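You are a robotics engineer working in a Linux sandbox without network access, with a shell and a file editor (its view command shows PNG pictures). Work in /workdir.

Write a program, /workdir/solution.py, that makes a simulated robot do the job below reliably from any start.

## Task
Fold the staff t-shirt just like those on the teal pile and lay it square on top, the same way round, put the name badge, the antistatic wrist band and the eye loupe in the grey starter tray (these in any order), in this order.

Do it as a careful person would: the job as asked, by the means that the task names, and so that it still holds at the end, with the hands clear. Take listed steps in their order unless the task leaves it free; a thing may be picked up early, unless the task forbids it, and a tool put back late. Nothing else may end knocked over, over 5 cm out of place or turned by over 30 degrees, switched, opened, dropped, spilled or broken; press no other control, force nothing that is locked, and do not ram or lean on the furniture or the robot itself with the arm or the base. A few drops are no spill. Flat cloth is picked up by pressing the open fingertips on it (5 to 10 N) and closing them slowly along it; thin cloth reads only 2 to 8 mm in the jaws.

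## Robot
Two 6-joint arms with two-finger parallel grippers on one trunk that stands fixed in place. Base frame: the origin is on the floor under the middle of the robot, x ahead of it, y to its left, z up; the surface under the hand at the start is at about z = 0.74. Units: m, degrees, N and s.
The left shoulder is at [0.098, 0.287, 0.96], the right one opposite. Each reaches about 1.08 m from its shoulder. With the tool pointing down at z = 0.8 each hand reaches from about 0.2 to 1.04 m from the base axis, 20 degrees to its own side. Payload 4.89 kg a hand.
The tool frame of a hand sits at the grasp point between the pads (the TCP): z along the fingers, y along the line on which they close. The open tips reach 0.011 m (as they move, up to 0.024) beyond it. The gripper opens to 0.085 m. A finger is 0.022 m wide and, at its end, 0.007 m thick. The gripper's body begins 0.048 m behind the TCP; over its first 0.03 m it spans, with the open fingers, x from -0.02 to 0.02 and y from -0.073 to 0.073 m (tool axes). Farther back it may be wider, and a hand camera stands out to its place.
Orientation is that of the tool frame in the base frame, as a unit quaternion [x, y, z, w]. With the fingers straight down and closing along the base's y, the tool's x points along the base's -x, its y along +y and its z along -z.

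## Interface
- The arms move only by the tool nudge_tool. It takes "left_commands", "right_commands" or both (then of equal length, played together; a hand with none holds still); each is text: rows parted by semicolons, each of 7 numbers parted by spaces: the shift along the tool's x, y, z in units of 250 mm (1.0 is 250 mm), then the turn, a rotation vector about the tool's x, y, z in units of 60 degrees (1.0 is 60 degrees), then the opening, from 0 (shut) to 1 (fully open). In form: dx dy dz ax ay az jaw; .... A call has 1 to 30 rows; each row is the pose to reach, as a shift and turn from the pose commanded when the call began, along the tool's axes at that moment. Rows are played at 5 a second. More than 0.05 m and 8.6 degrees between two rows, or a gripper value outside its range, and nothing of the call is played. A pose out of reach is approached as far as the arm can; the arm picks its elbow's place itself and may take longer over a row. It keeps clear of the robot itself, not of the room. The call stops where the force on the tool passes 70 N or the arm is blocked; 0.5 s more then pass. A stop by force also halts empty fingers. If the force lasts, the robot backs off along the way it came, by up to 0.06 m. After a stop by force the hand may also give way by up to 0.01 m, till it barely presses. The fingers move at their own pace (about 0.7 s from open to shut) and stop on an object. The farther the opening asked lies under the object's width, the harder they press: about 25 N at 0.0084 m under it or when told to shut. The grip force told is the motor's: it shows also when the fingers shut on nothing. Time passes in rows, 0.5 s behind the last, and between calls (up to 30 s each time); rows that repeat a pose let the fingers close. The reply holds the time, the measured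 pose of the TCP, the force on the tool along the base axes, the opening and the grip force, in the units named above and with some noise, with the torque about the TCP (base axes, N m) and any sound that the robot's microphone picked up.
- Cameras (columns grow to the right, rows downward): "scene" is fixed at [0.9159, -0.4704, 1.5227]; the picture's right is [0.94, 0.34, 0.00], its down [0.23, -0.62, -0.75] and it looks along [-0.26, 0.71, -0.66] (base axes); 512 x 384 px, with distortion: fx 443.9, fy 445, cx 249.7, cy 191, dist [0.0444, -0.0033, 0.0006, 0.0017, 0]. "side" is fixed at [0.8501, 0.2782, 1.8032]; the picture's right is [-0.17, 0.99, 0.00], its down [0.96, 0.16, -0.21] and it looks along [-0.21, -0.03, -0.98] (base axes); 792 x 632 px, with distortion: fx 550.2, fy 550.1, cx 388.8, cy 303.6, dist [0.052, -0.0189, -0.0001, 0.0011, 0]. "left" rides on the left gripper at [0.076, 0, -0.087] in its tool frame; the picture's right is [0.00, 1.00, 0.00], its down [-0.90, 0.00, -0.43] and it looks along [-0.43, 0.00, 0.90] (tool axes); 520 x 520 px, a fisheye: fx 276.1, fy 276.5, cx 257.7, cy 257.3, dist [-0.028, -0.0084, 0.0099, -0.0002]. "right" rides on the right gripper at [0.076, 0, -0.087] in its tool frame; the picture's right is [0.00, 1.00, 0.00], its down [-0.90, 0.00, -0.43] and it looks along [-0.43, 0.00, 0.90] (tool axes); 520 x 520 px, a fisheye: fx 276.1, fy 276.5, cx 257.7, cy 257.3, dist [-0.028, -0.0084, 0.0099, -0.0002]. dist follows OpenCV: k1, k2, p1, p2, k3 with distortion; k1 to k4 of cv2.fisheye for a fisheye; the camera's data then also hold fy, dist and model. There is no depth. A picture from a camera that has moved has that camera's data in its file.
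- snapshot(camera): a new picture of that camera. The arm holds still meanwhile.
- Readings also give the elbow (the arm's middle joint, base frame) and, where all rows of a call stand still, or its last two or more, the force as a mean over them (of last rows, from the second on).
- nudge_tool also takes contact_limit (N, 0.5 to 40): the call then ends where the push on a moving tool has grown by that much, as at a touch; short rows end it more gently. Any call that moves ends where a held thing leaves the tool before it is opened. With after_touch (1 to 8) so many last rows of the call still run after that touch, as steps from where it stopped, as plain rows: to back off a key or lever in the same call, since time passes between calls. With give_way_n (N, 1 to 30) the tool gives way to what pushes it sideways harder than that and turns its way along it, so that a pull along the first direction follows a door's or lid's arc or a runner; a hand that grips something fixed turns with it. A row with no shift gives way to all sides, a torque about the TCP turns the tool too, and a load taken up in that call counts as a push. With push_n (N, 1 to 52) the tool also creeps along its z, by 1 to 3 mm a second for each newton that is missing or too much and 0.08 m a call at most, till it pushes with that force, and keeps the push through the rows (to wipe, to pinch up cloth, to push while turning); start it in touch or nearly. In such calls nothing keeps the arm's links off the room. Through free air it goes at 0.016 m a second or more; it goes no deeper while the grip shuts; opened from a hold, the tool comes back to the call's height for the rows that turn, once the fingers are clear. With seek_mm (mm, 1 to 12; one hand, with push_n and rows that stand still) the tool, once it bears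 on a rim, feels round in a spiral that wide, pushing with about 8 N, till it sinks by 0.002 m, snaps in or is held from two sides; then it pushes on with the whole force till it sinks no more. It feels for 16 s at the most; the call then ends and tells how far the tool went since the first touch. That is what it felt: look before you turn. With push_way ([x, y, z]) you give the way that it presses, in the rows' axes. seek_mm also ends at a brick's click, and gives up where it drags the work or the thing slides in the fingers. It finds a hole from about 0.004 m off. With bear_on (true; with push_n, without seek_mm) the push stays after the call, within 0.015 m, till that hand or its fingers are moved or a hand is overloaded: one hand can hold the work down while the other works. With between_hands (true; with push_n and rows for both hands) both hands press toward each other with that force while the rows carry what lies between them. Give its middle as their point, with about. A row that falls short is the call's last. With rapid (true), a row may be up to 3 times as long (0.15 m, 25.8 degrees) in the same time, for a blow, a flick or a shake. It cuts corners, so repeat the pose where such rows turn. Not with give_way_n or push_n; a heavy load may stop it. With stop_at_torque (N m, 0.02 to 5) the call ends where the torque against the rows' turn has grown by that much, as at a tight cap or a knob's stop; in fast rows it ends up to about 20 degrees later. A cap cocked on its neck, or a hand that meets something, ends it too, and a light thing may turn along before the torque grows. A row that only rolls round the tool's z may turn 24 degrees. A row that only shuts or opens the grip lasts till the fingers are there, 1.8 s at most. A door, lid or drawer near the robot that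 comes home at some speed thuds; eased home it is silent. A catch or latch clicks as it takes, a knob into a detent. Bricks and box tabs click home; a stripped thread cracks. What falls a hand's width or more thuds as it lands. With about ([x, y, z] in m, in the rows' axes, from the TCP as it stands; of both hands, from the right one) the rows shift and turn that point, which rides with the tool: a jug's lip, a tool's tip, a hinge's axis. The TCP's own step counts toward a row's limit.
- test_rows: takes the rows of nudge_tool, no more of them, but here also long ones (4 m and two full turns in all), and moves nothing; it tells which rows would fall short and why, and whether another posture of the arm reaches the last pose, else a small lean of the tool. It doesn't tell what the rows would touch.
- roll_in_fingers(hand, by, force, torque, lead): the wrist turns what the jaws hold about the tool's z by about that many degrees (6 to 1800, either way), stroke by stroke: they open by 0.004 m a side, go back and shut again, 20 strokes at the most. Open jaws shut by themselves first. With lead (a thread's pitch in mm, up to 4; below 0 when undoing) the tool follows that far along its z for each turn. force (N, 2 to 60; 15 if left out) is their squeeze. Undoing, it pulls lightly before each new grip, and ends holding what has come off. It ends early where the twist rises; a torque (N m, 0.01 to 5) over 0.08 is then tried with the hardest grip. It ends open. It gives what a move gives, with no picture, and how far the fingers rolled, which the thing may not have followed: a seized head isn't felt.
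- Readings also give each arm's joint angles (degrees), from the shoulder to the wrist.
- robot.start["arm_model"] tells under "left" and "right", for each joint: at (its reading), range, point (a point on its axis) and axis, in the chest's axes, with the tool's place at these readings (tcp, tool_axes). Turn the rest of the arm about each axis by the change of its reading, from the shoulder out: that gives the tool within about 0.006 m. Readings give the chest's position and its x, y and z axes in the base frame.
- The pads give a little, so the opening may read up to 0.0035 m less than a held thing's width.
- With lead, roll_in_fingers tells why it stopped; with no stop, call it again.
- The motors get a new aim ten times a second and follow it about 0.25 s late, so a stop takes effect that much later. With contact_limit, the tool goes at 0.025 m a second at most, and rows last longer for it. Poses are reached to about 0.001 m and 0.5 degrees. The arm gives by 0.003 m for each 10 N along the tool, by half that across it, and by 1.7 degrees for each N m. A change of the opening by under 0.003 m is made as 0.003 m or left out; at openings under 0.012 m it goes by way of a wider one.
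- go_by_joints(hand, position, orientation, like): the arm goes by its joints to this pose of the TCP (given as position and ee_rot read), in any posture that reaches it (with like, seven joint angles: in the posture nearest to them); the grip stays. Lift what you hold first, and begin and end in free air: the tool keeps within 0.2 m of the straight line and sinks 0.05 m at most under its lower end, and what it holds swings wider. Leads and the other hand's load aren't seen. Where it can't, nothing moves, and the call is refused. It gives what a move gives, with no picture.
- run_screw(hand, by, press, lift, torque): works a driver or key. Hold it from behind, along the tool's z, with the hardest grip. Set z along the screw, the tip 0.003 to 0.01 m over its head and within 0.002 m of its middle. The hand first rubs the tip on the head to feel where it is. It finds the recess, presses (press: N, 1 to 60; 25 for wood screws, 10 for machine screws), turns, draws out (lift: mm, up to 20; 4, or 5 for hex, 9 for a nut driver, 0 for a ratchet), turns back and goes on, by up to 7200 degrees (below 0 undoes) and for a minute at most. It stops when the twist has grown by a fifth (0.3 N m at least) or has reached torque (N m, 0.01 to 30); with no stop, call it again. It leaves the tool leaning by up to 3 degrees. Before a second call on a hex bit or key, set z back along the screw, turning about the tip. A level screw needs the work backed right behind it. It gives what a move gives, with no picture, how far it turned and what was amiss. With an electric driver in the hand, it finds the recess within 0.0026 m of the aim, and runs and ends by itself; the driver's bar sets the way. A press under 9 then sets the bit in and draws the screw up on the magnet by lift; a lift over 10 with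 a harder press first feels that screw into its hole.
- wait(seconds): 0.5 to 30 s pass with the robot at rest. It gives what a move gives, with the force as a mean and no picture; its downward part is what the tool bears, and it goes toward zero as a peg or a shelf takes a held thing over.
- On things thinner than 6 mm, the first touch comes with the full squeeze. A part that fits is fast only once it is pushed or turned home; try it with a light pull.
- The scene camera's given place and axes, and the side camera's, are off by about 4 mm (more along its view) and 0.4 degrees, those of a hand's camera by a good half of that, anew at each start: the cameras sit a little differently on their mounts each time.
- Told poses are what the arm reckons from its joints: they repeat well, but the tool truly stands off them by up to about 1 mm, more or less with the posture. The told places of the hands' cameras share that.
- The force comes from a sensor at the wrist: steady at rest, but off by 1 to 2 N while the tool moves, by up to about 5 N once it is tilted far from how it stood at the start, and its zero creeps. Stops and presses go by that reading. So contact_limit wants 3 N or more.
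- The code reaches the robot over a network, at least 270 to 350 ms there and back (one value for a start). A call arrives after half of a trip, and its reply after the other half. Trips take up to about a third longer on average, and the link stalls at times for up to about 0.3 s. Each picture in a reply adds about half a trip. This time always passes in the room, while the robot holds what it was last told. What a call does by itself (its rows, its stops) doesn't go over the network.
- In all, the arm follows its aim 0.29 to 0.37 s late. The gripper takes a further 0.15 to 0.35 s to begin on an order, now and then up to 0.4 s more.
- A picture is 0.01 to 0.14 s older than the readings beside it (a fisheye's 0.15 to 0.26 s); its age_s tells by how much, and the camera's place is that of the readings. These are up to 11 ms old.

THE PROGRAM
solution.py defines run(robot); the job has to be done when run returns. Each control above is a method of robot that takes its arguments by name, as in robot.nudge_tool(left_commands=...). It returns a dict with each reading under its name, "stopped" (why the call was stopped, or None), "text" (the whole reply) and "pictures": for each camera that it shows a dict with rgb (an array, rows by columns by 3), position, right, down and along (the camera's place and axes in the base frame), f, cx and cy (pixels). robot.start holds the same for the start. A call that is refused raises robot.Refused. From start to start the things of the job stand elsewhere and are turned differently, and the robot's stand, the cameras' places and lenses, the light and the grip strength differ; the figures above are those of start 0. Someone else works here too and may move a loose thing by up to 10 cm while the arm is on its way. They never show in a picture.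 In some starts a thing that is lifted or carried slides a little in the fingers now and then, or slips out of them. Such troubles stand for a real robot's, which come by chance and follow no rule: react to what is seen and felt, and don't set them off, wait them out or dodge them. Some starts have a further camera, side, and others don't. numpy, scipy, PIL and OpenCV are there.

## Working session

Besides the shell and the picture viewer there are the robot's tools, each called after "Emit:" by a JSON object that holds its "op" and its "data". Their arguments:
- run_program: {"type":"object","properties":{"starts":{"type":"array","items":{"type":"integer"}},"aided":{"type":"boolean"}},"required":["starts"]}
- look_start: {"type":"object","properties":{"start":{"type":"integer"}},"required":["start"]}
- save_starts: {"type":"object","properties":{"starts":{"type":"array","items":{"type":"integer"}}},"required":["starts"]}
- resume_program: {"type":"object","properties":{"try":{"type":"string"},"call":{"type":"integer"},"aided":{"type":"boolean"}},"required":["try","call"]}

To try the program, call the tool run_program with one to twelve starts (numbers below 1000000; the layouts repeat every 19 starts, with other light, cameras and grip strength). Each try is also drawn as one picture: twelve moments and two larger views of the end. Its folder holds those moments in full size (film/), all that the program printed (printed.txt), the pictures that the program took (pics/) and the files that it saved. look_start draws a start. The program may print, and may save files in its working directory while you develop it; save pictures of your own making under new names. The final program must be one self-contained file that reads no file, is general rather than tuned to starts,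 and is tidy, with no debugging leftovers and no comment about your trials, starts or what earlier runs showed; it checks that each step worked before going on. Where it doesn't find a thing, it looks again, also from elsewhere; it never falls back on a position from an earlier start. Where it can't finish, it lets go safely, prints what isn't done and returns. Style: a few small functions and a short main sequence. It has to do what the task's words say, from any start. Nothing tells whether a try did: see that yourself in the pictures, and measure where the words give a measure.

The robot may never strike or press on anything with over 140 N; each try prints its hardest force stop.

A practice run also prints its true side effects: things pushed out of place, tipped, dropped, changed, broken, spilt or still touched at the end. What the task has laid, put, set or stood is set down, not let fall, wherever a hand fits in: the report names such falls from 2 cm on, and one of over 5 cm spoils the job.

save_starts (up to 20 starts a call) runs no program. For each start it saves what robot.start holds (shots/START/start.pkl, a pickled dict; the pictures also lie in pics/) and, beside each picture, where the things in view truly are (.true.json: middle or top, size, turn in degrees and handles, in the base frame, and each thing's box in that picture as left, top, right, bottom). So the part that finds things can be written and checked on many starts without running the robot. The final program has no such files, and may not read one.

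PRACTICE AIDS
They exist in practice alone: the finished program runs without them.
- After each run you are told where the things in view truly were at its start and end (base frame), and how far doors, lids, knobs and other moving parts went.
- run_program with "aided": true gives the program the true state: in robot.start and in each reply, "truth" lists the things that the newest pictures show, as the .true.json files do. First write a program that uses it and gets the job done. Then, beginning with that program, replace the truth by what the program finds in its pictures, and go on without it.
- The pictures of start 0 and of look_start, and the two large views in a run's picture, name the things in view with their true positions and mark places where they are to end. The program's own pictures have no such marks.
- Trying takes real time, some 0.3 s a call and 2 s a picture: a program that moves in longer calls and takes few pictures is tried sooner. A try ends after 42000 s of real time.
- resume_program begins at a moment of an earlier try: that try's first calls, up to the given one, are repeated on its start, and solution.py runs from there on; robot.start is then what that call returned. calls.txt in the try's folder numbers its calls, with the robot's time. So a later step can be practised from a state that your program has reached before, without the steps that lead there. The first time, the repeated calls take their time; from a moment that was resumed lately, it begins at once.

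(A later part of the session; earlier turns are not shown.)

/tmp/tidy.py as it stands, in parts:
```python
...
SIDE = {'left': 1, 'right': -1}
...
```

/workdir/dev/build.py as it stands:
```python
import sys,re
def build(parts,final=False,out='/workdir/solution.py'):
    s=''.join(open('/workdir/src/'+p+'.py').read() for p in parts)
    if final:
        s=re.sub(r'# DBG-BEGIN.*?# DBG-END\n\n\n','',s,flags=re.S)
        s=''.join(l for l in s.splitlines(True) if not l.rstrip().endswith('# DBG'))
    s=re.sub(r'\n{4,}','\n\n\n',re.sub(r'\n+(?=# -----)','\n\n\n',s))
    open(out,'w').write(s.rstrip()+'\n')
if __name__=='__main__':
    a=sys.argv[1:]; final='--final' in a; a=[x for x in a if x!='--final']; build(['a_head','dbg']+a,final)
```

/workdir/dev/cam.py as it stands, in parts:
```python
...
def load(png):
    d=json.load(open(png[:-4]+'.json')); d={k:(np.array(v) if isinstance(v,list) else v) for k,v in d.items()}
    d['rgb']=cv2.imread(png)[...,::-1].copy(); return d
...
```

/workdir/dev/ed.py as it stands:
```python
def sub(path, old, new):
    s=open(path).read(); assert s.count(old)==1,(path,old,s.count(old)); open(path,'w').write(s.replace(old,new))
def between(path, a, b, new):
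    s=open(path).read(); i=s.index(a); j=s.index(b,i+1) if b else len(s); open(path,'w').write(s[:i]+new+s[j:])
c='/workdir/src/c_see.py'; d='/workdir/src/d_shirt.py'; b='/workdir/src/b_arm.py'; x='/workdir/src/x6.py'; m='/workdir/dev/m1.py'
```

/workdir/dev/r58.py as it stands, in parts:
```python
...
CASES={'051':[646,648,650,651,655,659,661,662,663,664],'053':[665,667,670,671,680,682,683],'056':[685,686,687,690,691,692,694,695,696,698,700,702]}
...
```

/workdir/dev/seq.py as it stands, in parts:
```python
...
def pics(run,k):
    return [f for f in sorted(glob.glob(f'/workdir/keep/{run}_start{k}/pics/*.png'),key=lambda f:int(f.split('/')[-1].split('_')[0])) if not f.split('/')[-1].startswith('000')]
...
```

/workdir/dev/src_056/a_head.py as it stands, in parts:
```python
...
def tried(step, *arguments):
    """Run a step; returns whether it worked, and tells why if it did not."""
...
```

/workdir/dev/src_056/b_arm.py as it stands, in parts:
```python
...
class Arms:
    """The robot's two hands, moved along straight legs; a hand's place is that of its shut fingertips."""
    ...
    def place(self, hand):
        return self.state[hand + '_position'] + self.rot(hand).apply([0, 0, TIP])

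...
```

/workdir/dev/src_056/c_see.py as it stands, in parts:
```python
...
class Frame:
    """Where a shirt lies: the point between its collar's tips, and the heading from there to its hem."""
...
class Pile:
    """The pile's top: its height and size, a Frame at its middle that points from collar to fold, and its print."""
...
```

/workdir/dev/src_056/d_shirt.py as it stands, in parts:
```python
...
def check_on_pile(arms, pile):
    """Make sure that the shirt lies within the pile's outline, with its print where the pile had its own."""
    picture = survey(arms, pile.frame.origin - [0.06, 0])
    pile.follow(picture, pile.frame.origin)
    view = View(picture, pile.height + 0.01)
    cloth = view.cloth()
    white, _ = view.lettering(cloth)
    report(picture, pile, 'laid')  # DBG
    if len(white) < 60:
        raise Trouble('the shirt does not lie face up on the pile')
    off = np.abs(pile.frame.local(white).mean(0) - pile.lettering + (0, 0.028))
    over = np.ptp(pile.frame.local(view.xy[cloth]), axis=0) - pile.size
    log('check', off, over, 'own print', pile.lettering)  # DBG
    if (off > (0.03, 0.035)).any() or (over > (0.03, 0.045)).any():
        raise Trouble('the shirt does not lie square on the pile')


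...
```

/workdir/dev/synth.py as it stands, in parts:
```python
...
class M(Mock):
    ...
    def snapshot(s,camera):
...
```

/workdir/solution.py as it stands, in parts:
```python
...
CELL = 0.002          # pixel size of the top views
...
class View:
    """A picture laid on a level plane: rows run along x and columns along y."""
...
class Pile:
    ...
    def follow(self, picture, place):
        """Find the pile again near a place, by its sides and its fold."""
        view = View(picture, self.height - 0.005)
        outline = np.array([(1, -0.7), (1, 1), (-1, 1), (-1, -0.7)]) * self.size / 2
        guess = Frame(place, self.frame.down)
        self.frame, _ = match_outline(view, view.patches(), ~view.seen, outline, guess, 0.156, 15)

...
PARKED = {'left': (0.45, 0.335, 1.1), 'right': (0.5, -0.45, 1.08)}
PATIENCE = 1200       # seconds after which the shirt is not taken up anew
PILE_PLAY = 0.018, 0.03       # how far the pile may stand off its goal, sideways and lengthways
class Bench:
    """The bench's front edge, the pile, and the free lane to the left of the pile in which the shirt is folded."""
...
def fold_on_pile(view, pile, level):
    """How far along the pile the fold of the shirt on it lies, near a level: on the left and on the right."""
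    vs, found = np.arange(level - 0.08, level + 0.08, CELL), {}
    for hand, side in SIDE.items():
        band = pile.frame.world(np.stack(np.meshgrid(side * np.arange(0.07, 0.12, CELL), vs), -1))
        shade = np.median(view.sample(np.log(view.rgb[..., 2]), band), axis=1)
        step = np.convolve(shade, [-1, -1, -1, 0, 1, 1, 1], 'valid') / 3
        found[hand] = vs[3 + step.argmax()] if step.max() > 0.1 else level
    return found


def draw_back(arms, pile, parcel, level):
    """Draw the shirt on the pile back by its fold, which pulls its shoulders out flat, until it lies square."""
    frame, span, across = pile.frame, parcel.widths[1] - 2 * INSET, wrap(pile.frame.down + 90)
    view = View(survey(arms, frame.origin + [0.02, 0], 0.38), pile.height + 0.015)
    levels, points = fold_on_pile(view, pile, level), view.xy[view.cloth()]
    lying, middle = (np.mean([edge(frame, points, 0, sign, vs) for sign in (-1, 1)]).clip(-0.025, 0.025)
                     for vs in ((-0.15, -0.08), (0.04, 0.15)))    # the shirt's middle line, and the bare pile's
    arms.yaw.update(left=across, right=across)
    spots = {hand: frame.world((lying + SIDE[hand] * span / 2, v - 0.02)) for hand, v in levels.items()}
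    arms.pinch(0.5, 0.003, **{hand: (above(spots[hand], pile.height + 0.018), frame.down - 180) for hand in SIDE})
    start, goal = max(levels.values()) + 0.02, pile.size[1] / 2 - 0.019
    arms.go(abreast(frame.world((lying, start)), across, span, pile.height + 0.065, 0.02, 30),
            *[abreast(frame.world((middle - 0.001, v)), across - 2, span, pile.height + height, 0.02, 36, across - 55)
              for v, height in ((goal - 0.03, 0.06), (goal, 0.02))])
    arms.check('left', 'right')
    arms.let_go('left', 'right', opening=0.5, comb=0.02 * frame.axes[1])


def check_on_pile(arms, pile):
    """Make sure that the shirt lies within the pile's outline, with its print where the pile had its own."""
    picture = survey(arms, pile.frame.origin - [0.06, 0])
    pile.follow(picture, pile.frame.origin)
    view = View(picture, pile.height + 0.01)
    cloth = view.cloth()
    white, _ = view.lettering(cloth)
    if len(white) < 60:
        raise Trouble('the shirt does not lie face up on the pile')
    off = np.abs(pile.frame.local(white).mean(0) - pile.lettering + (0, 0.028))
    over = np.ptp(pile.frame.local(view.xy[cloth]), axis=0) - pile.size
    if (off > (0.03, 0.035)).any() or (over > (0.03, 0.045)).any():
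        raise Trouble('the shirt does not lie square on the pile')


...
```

```bash
cd /workdir; cat > src/x10.py <<'EOF'


plain_trace = trace


def spy(robot):
    for camera in 'right', 'left':
        truth = robot.snapshot(camera=camera).get('truth') or []
        slabs = [t for t in truth if 'folded' in str(t.get('name', t))[:40]]
        if slabs:
            break
    print('   slabs', [(t.get('centre'), t.get('yaw')) for t in slabs], [t['neck'] for t in truth if 'neck' in t], flush=True)


def trace(arms, options):
    s = arms.state
    print('t=%.1f/%.0f ' % (s['time_s'], time.time() - T0) + ' '.join('%s%s f%s w%.1f' % (h[0], arms.place(h).round(3).tolist(), s[h + '_ft_force'], s[h + '_grip_width'] * 1000) for h in SIDE))
    spy(arms.robot)


class Parcel:
    widths, length = np.array([0.293, 0.2966]), 0.232


def setup(robot):
    arms, pile = Arms(robot), Pile.__new__(Pile)
    arms.yaw.update(left=-90, right=-90)
    pile.height, pile.size, pile.lettering = 0.038, np.array([0.284, 0.358]), np.array([0, 0.002])
    pile.frame, pile.home = Frame((0.581, -0.4338), 179.67), Frame((0.701, -0.6375), 179.33)
    return arms, pile, -0.179 + 0.212 - 0.05


def run(robot):
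    arms, pile, level = setup(robot)
    tried(draw_back, arms, pile, Parcel, level)
    tried(check_on_pile, arms, pile)
EOF
python3 dev/build.py b_arm c_see d_shirt e_things x10; python3 -c "import solution"; python3 - <<'EOF'
import json,glob
f=sorted(glob.glob('/workdir/shots/*/**/*.true.json',recursive=True)+glob.glob('/workdir/pics/*.true.json'))[0]; print(f, str(json.load(open(f)))[:900])
EOF
```

```text
/workdir/shots/0/pics/000_left.true.json {'time_s': 0.0, 'things': [{'name': 'teal staff t-shirt', 'centre': [0.64, -0.113, 0.784], 'corners': [[0.743, -0.194, 0.75], [0.709, -0.042, 0.801], [0.555, -0.035, 0.743], [0.564, -0.255, 0.747]], 'top_z': 0.884, 'own_corners': [[0.545, -0.114, 0.744], [0.652, -0.095, 0.742], [0.55, -0.235, 0.752], [0.575, -0.048, 0.741]], 'lies_open': 0.12, 'neck': [0.748, -0.153, 0.744], 'box': [16, 250, 97, 356]}, {'name': 'name badge', 'centre': [0.488, 0.315, 0.748], 'size': [0.07, 0.024, 0.016], 'yaw': 110.0, 'tilt': 0, 'foot_top_z': [0.74, 0.756], 'box': [200, 211, 242, 236]}, {'name': 'grey starter tray inside', 'top': [0.738, 0.256, 0.744], 'size': [0.19, 0.13], 'yaw': -106.0}, {'name': 'antistatic wrist band', 'centre': [0.578, 0.315, 0.749], 'size': [0.056, 0.06, 0.019], 'yaw': -102.0, 'tilt': 0, 'foot_top_z': [0.74, 0.759], 'box': [208, 253, 238, 287]}, {'name': 'eye loupe', 'centre': [0.58
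```

```bash
cd /workdir; sed -i "s/(t.get('centre'), t.get('yaw'))/(t.get('centre'), t.get('yaw'), t.get('tilt'))/" src/x10.py; python3 dev/build.py b_arm c_see d_shirt e_things x10; python3 -c "import solution"
```

```text
(no output)
```

Emit:
{"op": "resume_program", "data": {"try": "056_start692", "call": 81, "aided": true}}

```text
start 692: the program ran to its end; ended at 367 s after 15 calls; force stops 0; side effects: staff pile was pushed out of place; picture: runs/057_start692/film.png
truly, at the start (base frame, m): teal staff t-shirt middle [0.698, -0.095, 0.784], its own corners (two of the hem, then the upper outer ends) [[0.604, -0.087, 0.744], [0.712, -0.079, 0.742], [0.596, -0.207, 0.752], [0.641, -0.024, 0.741]], the middle of its top edge [0.801, -0.147, 0.744], 12% lying open; name badge middle [0.548, 0.323, 0.748], turned -63.0 degrees; grey starter tray inside top [0.786, 0.256, 0.744], turned -101.0 degrees; antistatic wrist band middle [0.639, 0.311, 0.749], turned -63.0 degrees; eye loupe middle [0.618, 0.411, 0.757], turned -71.0 degrees
truly, at the end (base frame, m): teal staff t-shirt middle [0.565, -0.431, 0.791], its own corners (two of the hem, then the upper outer ends) [[0.662, -0.379, 0.785], [0.668, -0.516, 0.787], [0.644, -0.403, 0.791], [0.638, -0.464, 0.803]], the middle of its top edge [0.759, -0.432, 0.781], 31% lying open; name badge middle [0.548, 0.323, 0.748], turned -63.0 degrees; grey starter tray inside top [0.786, 0.256, 0.744], turned -101.0 degrees; antistatic wrist band middle [0.639, 0.311, 0.749], turned -63.0 degrees; eye loupe middle [0.618, 0.411, 0.757], turned -71.0 degrees
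t=334.4/2782 l[0.45, 0.335, 1.1] f[0.5, -0.2, -0.3] w42.8 r[0.601, -0.435, 1.12] f[0.5, -0.7, -0.7] w85.2
   slabs [([0.582, -0.43, 0.769], -90.0, 0), ([0.595, -0.433, 0.749], -92.0, 0)] [[0.802, -0.451, 0.742]]
past over [0.006, 0.129] [0.012, -0.004] print [-0.006, -0.101]
middles 0.002 0.0 levels -0.065 -0.057
t=341.0/2795 l[0.667, -0.306, 0.798] f[0.6, 0.6, 0.1] w42.8 r[0.658, -0.557, 0.798] f[0.0, -0.9, 0.3] w42.0
   slabs [([0.582, -0.43, 0.769], -90.0, 0), ([0.595, -0.433, 0.749], -92.0, 0)] [[0.802, -0.451, 0.742]]
t=350.1/2958 l[0.668, -0.307, 0.788] f[2.0, 1.8, 7.1] w7.2 r[0.659, -0.555, 0.79] f[0.9, 1.3, 7.3] w8.4
   slabs [([0.582, -0.43, 0.769], -90.0, 0), ([0.595, -0.433, 0.749], -92.0, 0)] [[0.802, -0.451, 0.742]]
pinch 7.2 8.4
t=354.9/3053 l[0.425, -0.309, 0.796] f[2.4, -0.2, 1.4] w6.0 r[0.415, -0.558, 0.797] f[1.8, -1.2, 1.1] w6.8
   slabs [([0.579, -0.43, 0.772], -90.0, 1), ([0.593, -0.433, 0.749], -92.0, 0)] [[0.761, -0.438, 0.788]]
t=358.8/3122 l[0.439, -0.286, 0.871] f[0.9, 0.5, -1.7] w43.2 r[0.395, -0.558, 0.886] f[-0.7, -0.1, 0.1] w42.8
   slabs [([0.578, -0.428, 0.769], -89.0, 0), ([0.592, -0.429, 0.749], -91.0, 0)] [[0.759, -0.432, 0.781]]
t=364.7/3130 l[0.453, 0.334, 1.103] f[0.6, -0.3, -0.5] w43.2 r[0.524, -0.434, 1.199] f[0.2, -0.4, 0.0] w85.2
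   slabs [] [[0.759, -0.432, 0.781]]
laid over [-0.005, 0.014] [0.023, 0.0] print [0.021, -0.037]
check [0.022, 0.012] [0.021, 0.017] own print [0.0, 0.002]
```

```bash
cd /workdir; cp dev/solution_056.py solution.py; ls runs | tail -2
```

```text
056_start702
057_start692
```

```bash
cd /workdir; cat > dev/v10.sh <<'EOF'
#!/bin/bash
# v10.sh release-height side-shift
cd /workdir; python3 dev/build.py b_arm c_see d_shirt e_things x10
sed -i "s/((goal - 0.03, 0.06), (goal, 0.02))/((goal - 0.03, 0.06), (goal, $1))/; s/(middle - 0.001, v)/(middle + $2, v)/" solution.py; grep -n "(goal - 0.03\|(middle + .*, v)" solution.py
EOF
chmod +x dev/v10.sh; dev/v10.sh 0.016 -0.001
```

```text
910:            *[abreast(frame.world((middle + -0.001, v)), across - 2, span, pile.height + height, 0.02, 36, across - 55)
911:              for v, height in ((goal - 0.03, 0.06), (goal, 0.016))])
```

Emit:
{"op": "resume_program", "data": {"try": "056_start692", "call": 81, "aided": true}}

```text
start 692: the program ran to its end; ended at 366 s after 15 calls; force stops 0; side effects: staff pile was pushed out of place; picture: runs/058_start692/film.png
truly, at the start (base frame, m): teal staff t-shirt middle [0.698, -0.095, 0.784], its own corners (two of the hem, then the upper outer ends) [[0.604, -0.087, 0.744], [0.712, -0.079, 0.742], [0.596, -0.207, 0.752], [0.641, -0.024, 0.741]], the middle of its top edge [0.801, -0.147, 0.744], 12% lying open; name badge middle [0.548, 0.323, 0.748], turned -63.0 degrees; grey starter tray inside top [0.786, 0.256, 0.744], turned -101.0 degrees; antistatic wrist band middle [0.639, 0.311, 0.749], turned -63.0 degrees; eye loupe middle [0.618, 0.411, 0.757], turned -71.0 degrees
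truly, at the end (base frame, m): teal staff t-shirt middle [0.565, -0.429, 0.791], its own corners (two of the hem, then the upper outer ends) [[0.661, -0.378, 0.785], [0.669, -0.513, 0.787], [0.644, -0.4, 0.791], [0.638, -0.46, 0.802]], the middle of its top edge [0.759, -0.428, 0.781], 31% lying open; name badge middle [0.548, 0.323, 0.748], turned -63.0 degrees; grey starter tray inside top [0.786, 0.256, 0.744], turned -101.0 degrees; antistatic wrist band middle [0.639, 0.311, 0.749], turned -63.0 degrees; eye loupe middle [0.618, 0.411, 0.757], turned -71.0 degrees
t=334.4/85 l[0.45, 0.335, 1.1] f[0.5, -0.2, -0.3] w42.8 r[0.601, -0.435, 1.12] f[0.5, -0.7, -0.7] w85.2
   slabs [([0.582, -0.43, 0.769], -90.0, 0), ([0.595, -0.433, 0.749], -92.0, 0)] [[0.802, -0.451, 0.742]]
past over [0.006, 0.129] [0.012, -0.004] print [-0.006, -0.101]
middles 0.002 0.0 levels -0.065 -0.057
t=341.0/100 l[0.667, -0.306, 0.798] f[0.4, 0.5, -0.2] w42.8 r[0.657, -0.557, 0.798] f[-0.1, -0.4, 0.2] w42.0
   slabs [([0.582, -0.43, 0.769], -90.0, 0), ([0.595, -0.433, 0.749], -92.0, 0)] [[0.802, -0.451, 0.742]]
t=349.9/270 l[0.668, -0.307, 0.788] f[1.9, 2.2, 7.0] w7.6 r[0.659, -0.555, 0.789] f[1.5, 0.0, 7.1] w8.4
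   slabs [([0.582, -0.43, 0.769], -90.0, 0), ([0.595, -0.433, 0.749], -92.0, 0)] [[0.802, -0.451, 0.742]]
pinch 7.6 8.4
t=354.7/365 l[0.426, -0.309, 0.793] f[1.2, 0.6, 1.5] w6.4 r[0.415, -0.558, 0.793] f[1.6, -1.3, 1.5] w6.8
   slabs [([0.577, -0.43, 0.776], -90.0, 4), ([0.592, -0.433, 0.748], -92.0, 1)] [[0.759, -0.438, 0.801]]
t=358.6/433 l[0.44, -0.285, 0.869] f[1.0, 0.2, -1.5] w42.4 r[0.395, -0.559, 0.882] f[0.2, -1.0, -0.2] w42.8
   slabs [([0.575, -0.426, 0.769], -89.0, 0), ([0.588, -0.427, 0.749], -90.0, 0)] [[0.759, -0.428, 0.781]]
t=364.6/441 l[0.451, 0.336, 1.1] f[0.8, -0.3, -0.6] w42.4 r[0.521, -0.435, 1.201] f[0.3, -0.6, -0.5] w85.2
   slabs [] [[0.759, -0.428, 0.781]]
laid over [-0.005, 0.014] [0.025, -0.001] print [0.026, -0.036]
check [0.024, 0.012] [0.023, 0.016] own print [0.0, 0.002]
```

```bash
cd /workdir; cp dev/solution_056.py solution.py
```

```text
(no output)
```

```bash
cd /workdir; cat > /tmp/e56.py <<'EOF'
from ed import *
sub(d,'''    vs, found = np.arange(level - 0.08, level + 0.08, CELL), {}''','''    vs, found = np.arange(level - 0.08, min(level + 0.08, pile.size[1] / 2 - 0.004), CELL), {}''')
sub(d,"if step.max() > 0.1 else level","if step.max() > 0.14 else level")
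sub(d,'''    """Make sure that the shirt lies within the pile's outline, with its print where the pile had its own."""''',
      '''    """Make sure that the shirt covers the pile and no more, with its print where the pile had its own."""''')
sub(d,'''    log('check', off, over, 'own print', pile.lettering)  # DBG
    if (off > (0.03, 0.035)).any() or (over > (0.03, 0.045)).any():''','''    short = pile.size[1] / 2 - min(fold_on_pile(view, pile, pile.size[1] / 2).values())
    log('check', off, over, 'short', short, 'own print', pile.lettering)  # DBG
    if (off > (0.035, 0.035)).any() or (over > (0.03, 0.045)).any() or short > 0.023:''')
sub(d,"(off > (0.035, 0.035)).any()","off.max() > 0.035")
sub(d,"PATIENCE = 1200 ","PATIENCE = 1800 ")
sub(d,"(middle - 0.001, v)","(middle + 0.002, v)")
EOF
PYTHONPATH=dev python3 /tmp/e56.py; python3 dev/build.py b_arm c_see d_shirt e_things f_main --final
cat > dev/r59.py <<'EOF'
import sys; sys.path.insert(0,'/workdir/dev')
from r58 import *
for run,ks in CASES.items():
    for k in ks:
        P=[load(f) for f in pics(run,k) if 'right' in f]; pile=S.Pile(P[2],0.038)
        i=max(j for j,p in enumerate(P) if abs(p['position'][2]-1.3)<0.01 and abs(P[j-1]['position'][2]-1.22)<0.006)
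        pile.follow(P[i-2],P[i-2]['position'][:2]+(0.056,0))
        lv=S.fold_on_pile(S.View(P[i-1],0.053),pile,-0.03)
        S.survey=lambda *a:P[i]
        print(run,k,np.round(list(lv.values()),3),S.tried(S.check_on_pile,None,pile))
EOF
(cd dev; python3 r59.py); grep -c 'on the pile' keep/*/printed.txt | grep -v ':0'
python3 - <<'EOF'
import sys; sys.path.insert(0,'/workdir/dev')
from ed import *
between('/workdir/src/x10.py','def run(robot):',None,'''def run(robot):
    arms, pile, level = setup(robot)
    bench = Bench.__new__(Bench)
    bench.front, bench.near, bench.left, bench.pile, bench.missed = 0.478, 0.533, 0.128, pile, []
    bench.aside = pile.home.origin - [0, 0.122]
    tried(draw_back, arms, pile, Parcel, level)
    tried(check_on_pile, arms, pile)
    tried(put_down, arms, bench)
    tried(clear_pile, arms, bench)
    tried(move_pile, arms, pile, bench.aside)
''')
EOF
python3 dev/build.py b_arm c_see d_shirt e_things x10; sed -i 's|pile.size\[1\] / 2 - 0.019|pile.size[1] / 2 - 0.049|' solution.py; grep -n '0.049' solution.py
```

```text
051 646 [-0.056 -0.064] True
051 648 [-0.092 -0.076] True
check_on_pile: the shirt does not lie square on the pile
051 650 [-0.072 -0.06 ] False
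051 651 [-0.082 -0.082] True
051 655 [-0.068 -0.044] True
051 659 [-0.096 -0.078] True
051 661 [-0.086 -0.086] True
051 662 [-0.068 -0.07 ] True
051 663 [-0.07  -0.064] True
051 664 [-0.094 -0.07 ] True
053 665 [-0.076 -0.06 ] True
053 667 [-0.062 -0.062] True
053 670 [-0.1   -0.094] True
053 671 [-0.098 -0.084] True
053 680 [-0.084 -0.074] True
053 682 [-0.094 -0.078] True
053 683 [-0.068 -0.064] True
056 685 [-0.068 -0.06 ] True
056 686 [-0.056 -0.056] True
056 687 [-0.094 -0.078] True
056 690 [-0.08 -0.07] True
056 691 [-0.082 -0.072] True
check_on_pile: the shirt does not lie square on the pile
056 692 [-0.066 -0.056] False
056 694 [-0.054 -0.056] True
056 695 [-0.082 -0.076] True
056 696 [-0.078 -0.068] True
056 698 [-0.07  -0.074] True
056 700 [-0.054 -0.056] True
056 702 [-0.07  -0.056] True
908:    start, goal = max(levels.values()) + 0.02, pile.size[1] / 2 - 0.049
```

Emit:
{"op": "resume_program", "data": {"try": "056_start692", "call": 81, "aided": true}}

```text
start 692: the program ran to its end; ended at 471 s after 62 calls; force stops 0; side effects: staff pile was pushed out of place; picture: runs/059_start692/film.png
truly, at the start (base frame, m): teal staff t-shirt middle [0.698, -0.095, 0.784], its own corners (two of the hem, then the upper outer ends) [[0.604, -0.087, 0.744], [0.712, -0.079, 0.742], [0.596, -0.207, 0.752], [0.641, -0.024, 0.741]], the middle of its top edge [0.801, -0.147, 0.744], 12% lying open; name badge middle [0.548, 0.323, 0.748], turned -63.0 degrees; grey starter tray inside top [0.786, 0.256, 0.744], turned -101.0 degrees; antistatic wrist band middle [0.639, 0.311, 0.749], turned -63.0 degrees; eye loupe middle [0.618, 0.411, 0.757], turned -71.0 degrees
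truly, at the end (base frame, m): teal staff t-shirt middle [0.772, -0.06, 0.782], its own corners (two of the hem, then the upper outer ends) [[0.75, -0.04, 0.741], [0.726, -0.19, 0.741], [0.801, -0.134, 0.741], [0.835, -0.047, 0.822]], the middle of its top edge [0.82, -0.027, 0.747], 13% lying open; name badge middle [0.548, 0.323, 0.748], turned -63.0 degrees; grey starter tray inside top [0.786, 0.256, 0.744], turned -101.0 degrees; antistatic wrist band middle [0.639, 0.311, 0.749], turned -63.0 degrees; eye loupe middle [0.618, 0.411, 0.757], turned -71.0 degrees; folded teal t-shirt middle [0.704, -0.759, 0.769], turned -90.0 degrees; folded teal t-shirt middle [0.711, -0.76, 0.749], turned -91.0 degrees
0.769], -88.0, 0), ([0.59, -0.425, 0.749], -89.0, 0)] [[0.774, -0.426, 0.755]]
t=402.6/862 l[0.45, 0.334, 1.1] f[0.1, 0.0, 0.1] w34.4 r[0.734, -0.065, 1.577] f[0.0, 0.6, -4.2] w4.0
   slabs [] [[0.786, -0.012, 1.442]]
t=408.6/945 l[0.451, 0.335, 1.1] f[0.3, 0.2, -0.1] w34.4 r[0.778, -0.058, 0.82] f[-0.1, 0.1, 0.9] w4.0
   slabs [([0.579, -0.425, 0.769], -88.0, 0), ([0.59, -0.425, 0.749], -89.0, 0)] [[0.82, -0.027, 0.747]]
t=412.2/1008 l[0.451, 0.334, 1.1] f[0.4, -0.1, 0.0] w34.4 r[0.778, -0.059, 0.91] f[0.4, -1.1, -0.8] w34.0
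   slabs [([0.579, -0.425, 0.769], -88.0, 0)] [[0.82, -0.027, 0.747]]
t=416.6/1021 l[0.45, 0.335, 1.099] f[0.2, -0.1, -0.2] w34.4 r[0.684, -0.198, 1.201] f[-0.2, -0.4, -0.4] w85.2
   slabs [] [[0.82, -0.027, 0.747]]
t=422.0/1026 l[0.45, 0.335, 1.099] f[0.4, 0.1, -0.3] w34.4 r[0.349, -0.438, 0.806] f[-0.8, -0.7, 0.3] w85.2
   slabs [([0.579, -0.425, 0.769], -88.0, 0), ([0.59, -0.425, 0.749], -89.0, 0)] [[0.82, -0.027, 0.747]]
t=432.4/1043 l[0.45, 0.335, 1.099] f[0.4, -0.1, -0.3] w34.4 r[0.504, -0.442, 0.738] f[-4.2, 0.4, 6.5] w85.6
   slabs [([0.713, -0.438, 0.749], -92.0, 0), ([0.705, -0.437, 0.769], -90.0, 0)] [[0.82, -0.027, 0.747]]
t=434.9/1047 l[0.45, 0.335, 1.099] f[0.2, 0.0, 0.1] w34.4 r[0.48, -0.442, 0.876] f[0.4, -0.7, -0.8] w85.2
   slabs [([0.705, -0.437, 0.769], -90.0, 0), ([0.713, -0.438, 0.749], -92.0, 0)] [[0.82, -0.027, 0.747]]
t=438.5/1050 l[0.45, 0.335, 1.099] f[0.7, 0.1, -0.2] w34.4 r[0.724, -0.444, 1.099] f[-0.5, -0.2, 1.3] w85.2
   slabs [([0.705, -0.437, 0.769], -90.0, 0), ([0.713, -0.438, 0.749], -92.0, 0)] [[0.82, -0.027, 0.747]]
slid [0.0, 0.004] 179.7
t=443.5/1056 l[0.45, 0.335, 1.099] f[0.1, 0.0, -0.1] w34.4 r[0.705, -0.25, 0.805] f[0.4, -0.4, 0.1] w85.2
   slabs [([0.705, -0.437, 0.769], -90.0, 0), ([0.713, -0.438, 0.749], -92.0, 0)] [[0.82, -0.027, 0.747]]
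t=462.4/1090 l[0.45, 0.335, 1.099] f[0.0, 0.1, -0.2] w34.4 r[0.703, -0.609, 0.732] f[1.3, 0.3, -0.6] w85.2
   slabs [([0.704, -0.759, 0.769], -90.0, 0), ([0.711, -0.76, 0.749], -91.0, 0)] [[0.82, -0.027, 0.747]]
t=465.0/1093 l[0.45, 0.335, 1.099] f[0.5, 0.2, -0.7] w34.4 r[0.703, -0.584, 0.871] f[0.2, -0.8, -0.2] w85.2
   slabs [([0.704, -0.759, 0.769], -90.0, 0), ([0.711, -0.76, 0.749], -91.0, 0)] [[0.82, -0.027, 0.747]]
t=469.3/1097 l[0.45, 0.335, 1.099] f[0.5, 0.1, -0.2] w34.4 r[0.72, -0.76, 1.101] f[-0.5, 0.0, -0.5] w85.2
   slabs [([0.704, -0.759, 0.769], -90.0, 0), ([0.711, -0.76, 0.749], -91.0, 0)] [[0.82, -0.027, 0.747]]
slid [0.003, -0.001] 179.0
```

```bash
cd /workdir; cp dev/solution_056.py solution.py; ls runs/059_start692
```

```text
calls.txt
film
film.png
pics
printed.txt
solution.py
trace.txt
v01_past.png
v02_laid.png
v03_clear.png
```

```bash
cd /workdir; grep -av '^t=\|slabs' runs/059_start692/printed.txt; grep -a -B1 slabs runs/059_start692/printed.txt | sed -n '13,28p' | cut -c1-170
```

```text
past over [0.006, 0.129] [0.012, -0.004] print [-0.006, -0.101]
middles 0.002 0.0 levels -0.065 -0.057
pinch 7.6 8.0
laid over [-0.004, 0.012] [0.024, -0.0] print [0.021, -0.065]
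check [0.022, 0.041] [0.023, 0.015] short 0.034 own print [0.0, 0.002]
check_on_pile: the shirt does not lie square on the pile
pinch 4.4
slid [0.0, 0.004] 179.7
slid [0.003, -0.001] 179.0
t=369.0/536 l[0.45, 0.336, 1.098] f[0.7, -0.1, 0.1] w42.4 r[0.521, -0.434, 1.199] f[0.2, -1.4, -0.1] w85.2
   slabs [] [[0.774, -0.425, 0.753]]
--
t=374.0/541 l[0.449, 0.336, 1.188] f[0.2, -0.1, -0.4] w34.4 r[0.511, -0.434, 1.289] f[-0.1, 0.0, -0.8] w34.4
   slabs [] [[0.774, -0.425, 0.753]]
t=378.3/546 l[0.45, 0.335, 1.1] f[0.6, 0.3, -0.2] w34.4 r[0.683, -0.199, 1.201] f[-0.6, 0.0, -0.4] w84.8
   slabs [] [[0.774, -0.425, 0.753]]
t=382.1/550 l[0.45, 0.335, 1.1] f[0.3, -0.2, 0.2] w34.4 r[0.596, -0.292, 1.2] f[0.1, -0.3, -0.5] w84.8
   slabs [] [[0.774, -0.425, 0.753]]
t=387.5/565 l[0.45, 0.335, 1.1] f[0.4, -0.6, -0.1] w34.4 r[0.577, -0.444, 0.796] f[0.1, -0.5, -0.1] w59.6
   slabs [([0.579, -0.425, 0.769], -88.0, 0), ([0.59, -0.425, 0.749], -89.0, 0)] [[0.774, -0.425, 0.753]]
t=393.3/686 l[0.45, 0.335, 1.1] f[0.2, -0.4, 0.3] w34.4 r[0.578, -0.443, 0.787] f[-0.7, 1.2, 6.7] w4.4
   slabs [([0.579, -0.425, 0.769], -88.0, 0), ([0.59, -0.425, 0.749], -89.0, 0)] [[0.774, -0.426, 0.755]]
--
t=396.3/762 l[0.449, 0.335, 1.19] f[0.3, -0.2, -0.2] w34.4 r[0.578, -0.443, 0.787] f[-0.8, 1.2, 7.1] w4.4
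   slabs [([0.579, -0.425, 0.769], -88.0, 0), ([0.59, -0.425, 0.749], -89.0, 0)] [[0.774, -0.426, 0.755]]
```

```bash
cd /workdir; python3 dev/build.py b_arm c_see d_shirt e_things f_main; (cd dev; SCRIPT=tmMxxT python3 m1.py 0 8 12 15 2>&1 | grep -v '^    '); python3 dev/build.py b_arm c_see d_shirt e_things f_main --final; diff dev/solution_056.py solution.py; awk 'length>120' solution.py; grep -nE 'DBG|[^.]log\(|note\(|show\(|trace\(|open\(|truth|pickle|spy' solution.py; python3 - <<'EOF'
import ast, builtins, symtable, sys
sys.path.insert(0,'/workdir'); import solution
src=open('/workdir/solution.py').read()
def walk(t):
    for s in t.get_symbols():
        if s.is_global() and s.is_referenced() and not hasattr(solution,s.get_name()) and not hasattr(builtins,s.get_name()): print('undefined',s.get_name(),t.get_name())
    for c in t.get_children(): walk(c)
walk(symtable.symtable(src,'s','exec')); print('names checked', len(src.splitlines()),'lines')
EOF
(cd dev; python3 r59.py | grep -c True); tail -17 solution.py
```

```text
== start 0 0.425
The job is done.
time 570 calls 205
== start 8 0.475
The job is done.
time 573 calls 206
== start 12 0.525
The job is done.
time 575 calls 207
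== start 15 0.225
The job is done.
time 547 calls 195
452c452
< PATIENCE = 1200       # seconds after which the shirt is not taken up anew
---
> PATIENCE = 1800       # seconds after which the shirt is not taken up anew
825c825
<     vs, found = np.arange(level - 0.08, level + 0.08, CELL), {}
---
>     vs, found = np.arange(level - 0.08, min(level + 0.08, pile.size[1] / 2 - 0.004), CELL), {}
830c830
<         found[hand] = vs[3 + step.argmax()] if step.max() > 0.1 else level
---
>         found[hand] = vs[3 + step.argmax()] if step.max() > 0.14 else level
846c846
<             *[abreast(frame.world((middle - 0.001, v)), across - 2, span, pile.height + height, 0.02, 36, across - 55)
---
>             *[abreast(frame.world((middle + 0.002, v)), across - 2, span, pile.height + height, 0.02, 36, across - 55)
853c853
<     """Make sure that the shirt lies within the pile's outline, with its print where the pile had its own."""
---
>     """Make sure that the shirt covers the pile and no more, with its print where the pile had its own."""
863c863,864
<     if (off > (0.03, 0.035)).any() or (over > (0.03, 0.045)).any():
---
>     short = pile.size[1] / 2 - min(fold_on_pile(view, pile, pile.size[1] / 2).values())
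>     if off.max() > 0.035 or (over > (0.03, 0.045)).any() or short > 0.023:
undefined hand top
undefined side top
names checked 1099 lines
27
    return False


def run(robot):
    arms, done = Arms(robot), dict.fromkeys(['t-shirt', *THINGS], False)
    try:
        bench = Bench(arms)
        done['t-shirt'] = fold_shirt(arms, bench)
        done['pile'] = any(tried(move_pile, arms, bench.pile, bench.pile.home.origin, 18) for _ in range(2))
        if done['t-shirt']:
            outside = fill_tray(arms, bench.front)
            done.update({name: name not in outside for name in THINGS})
    except Trouble as trouble:
        print(trouble)
        arms.let_go(*SIDE)
    undone = [name for name in done if not done[name]]
    print(f'Not in place: {", ".join(undone)}.' if undone else 'The job is done.')
```

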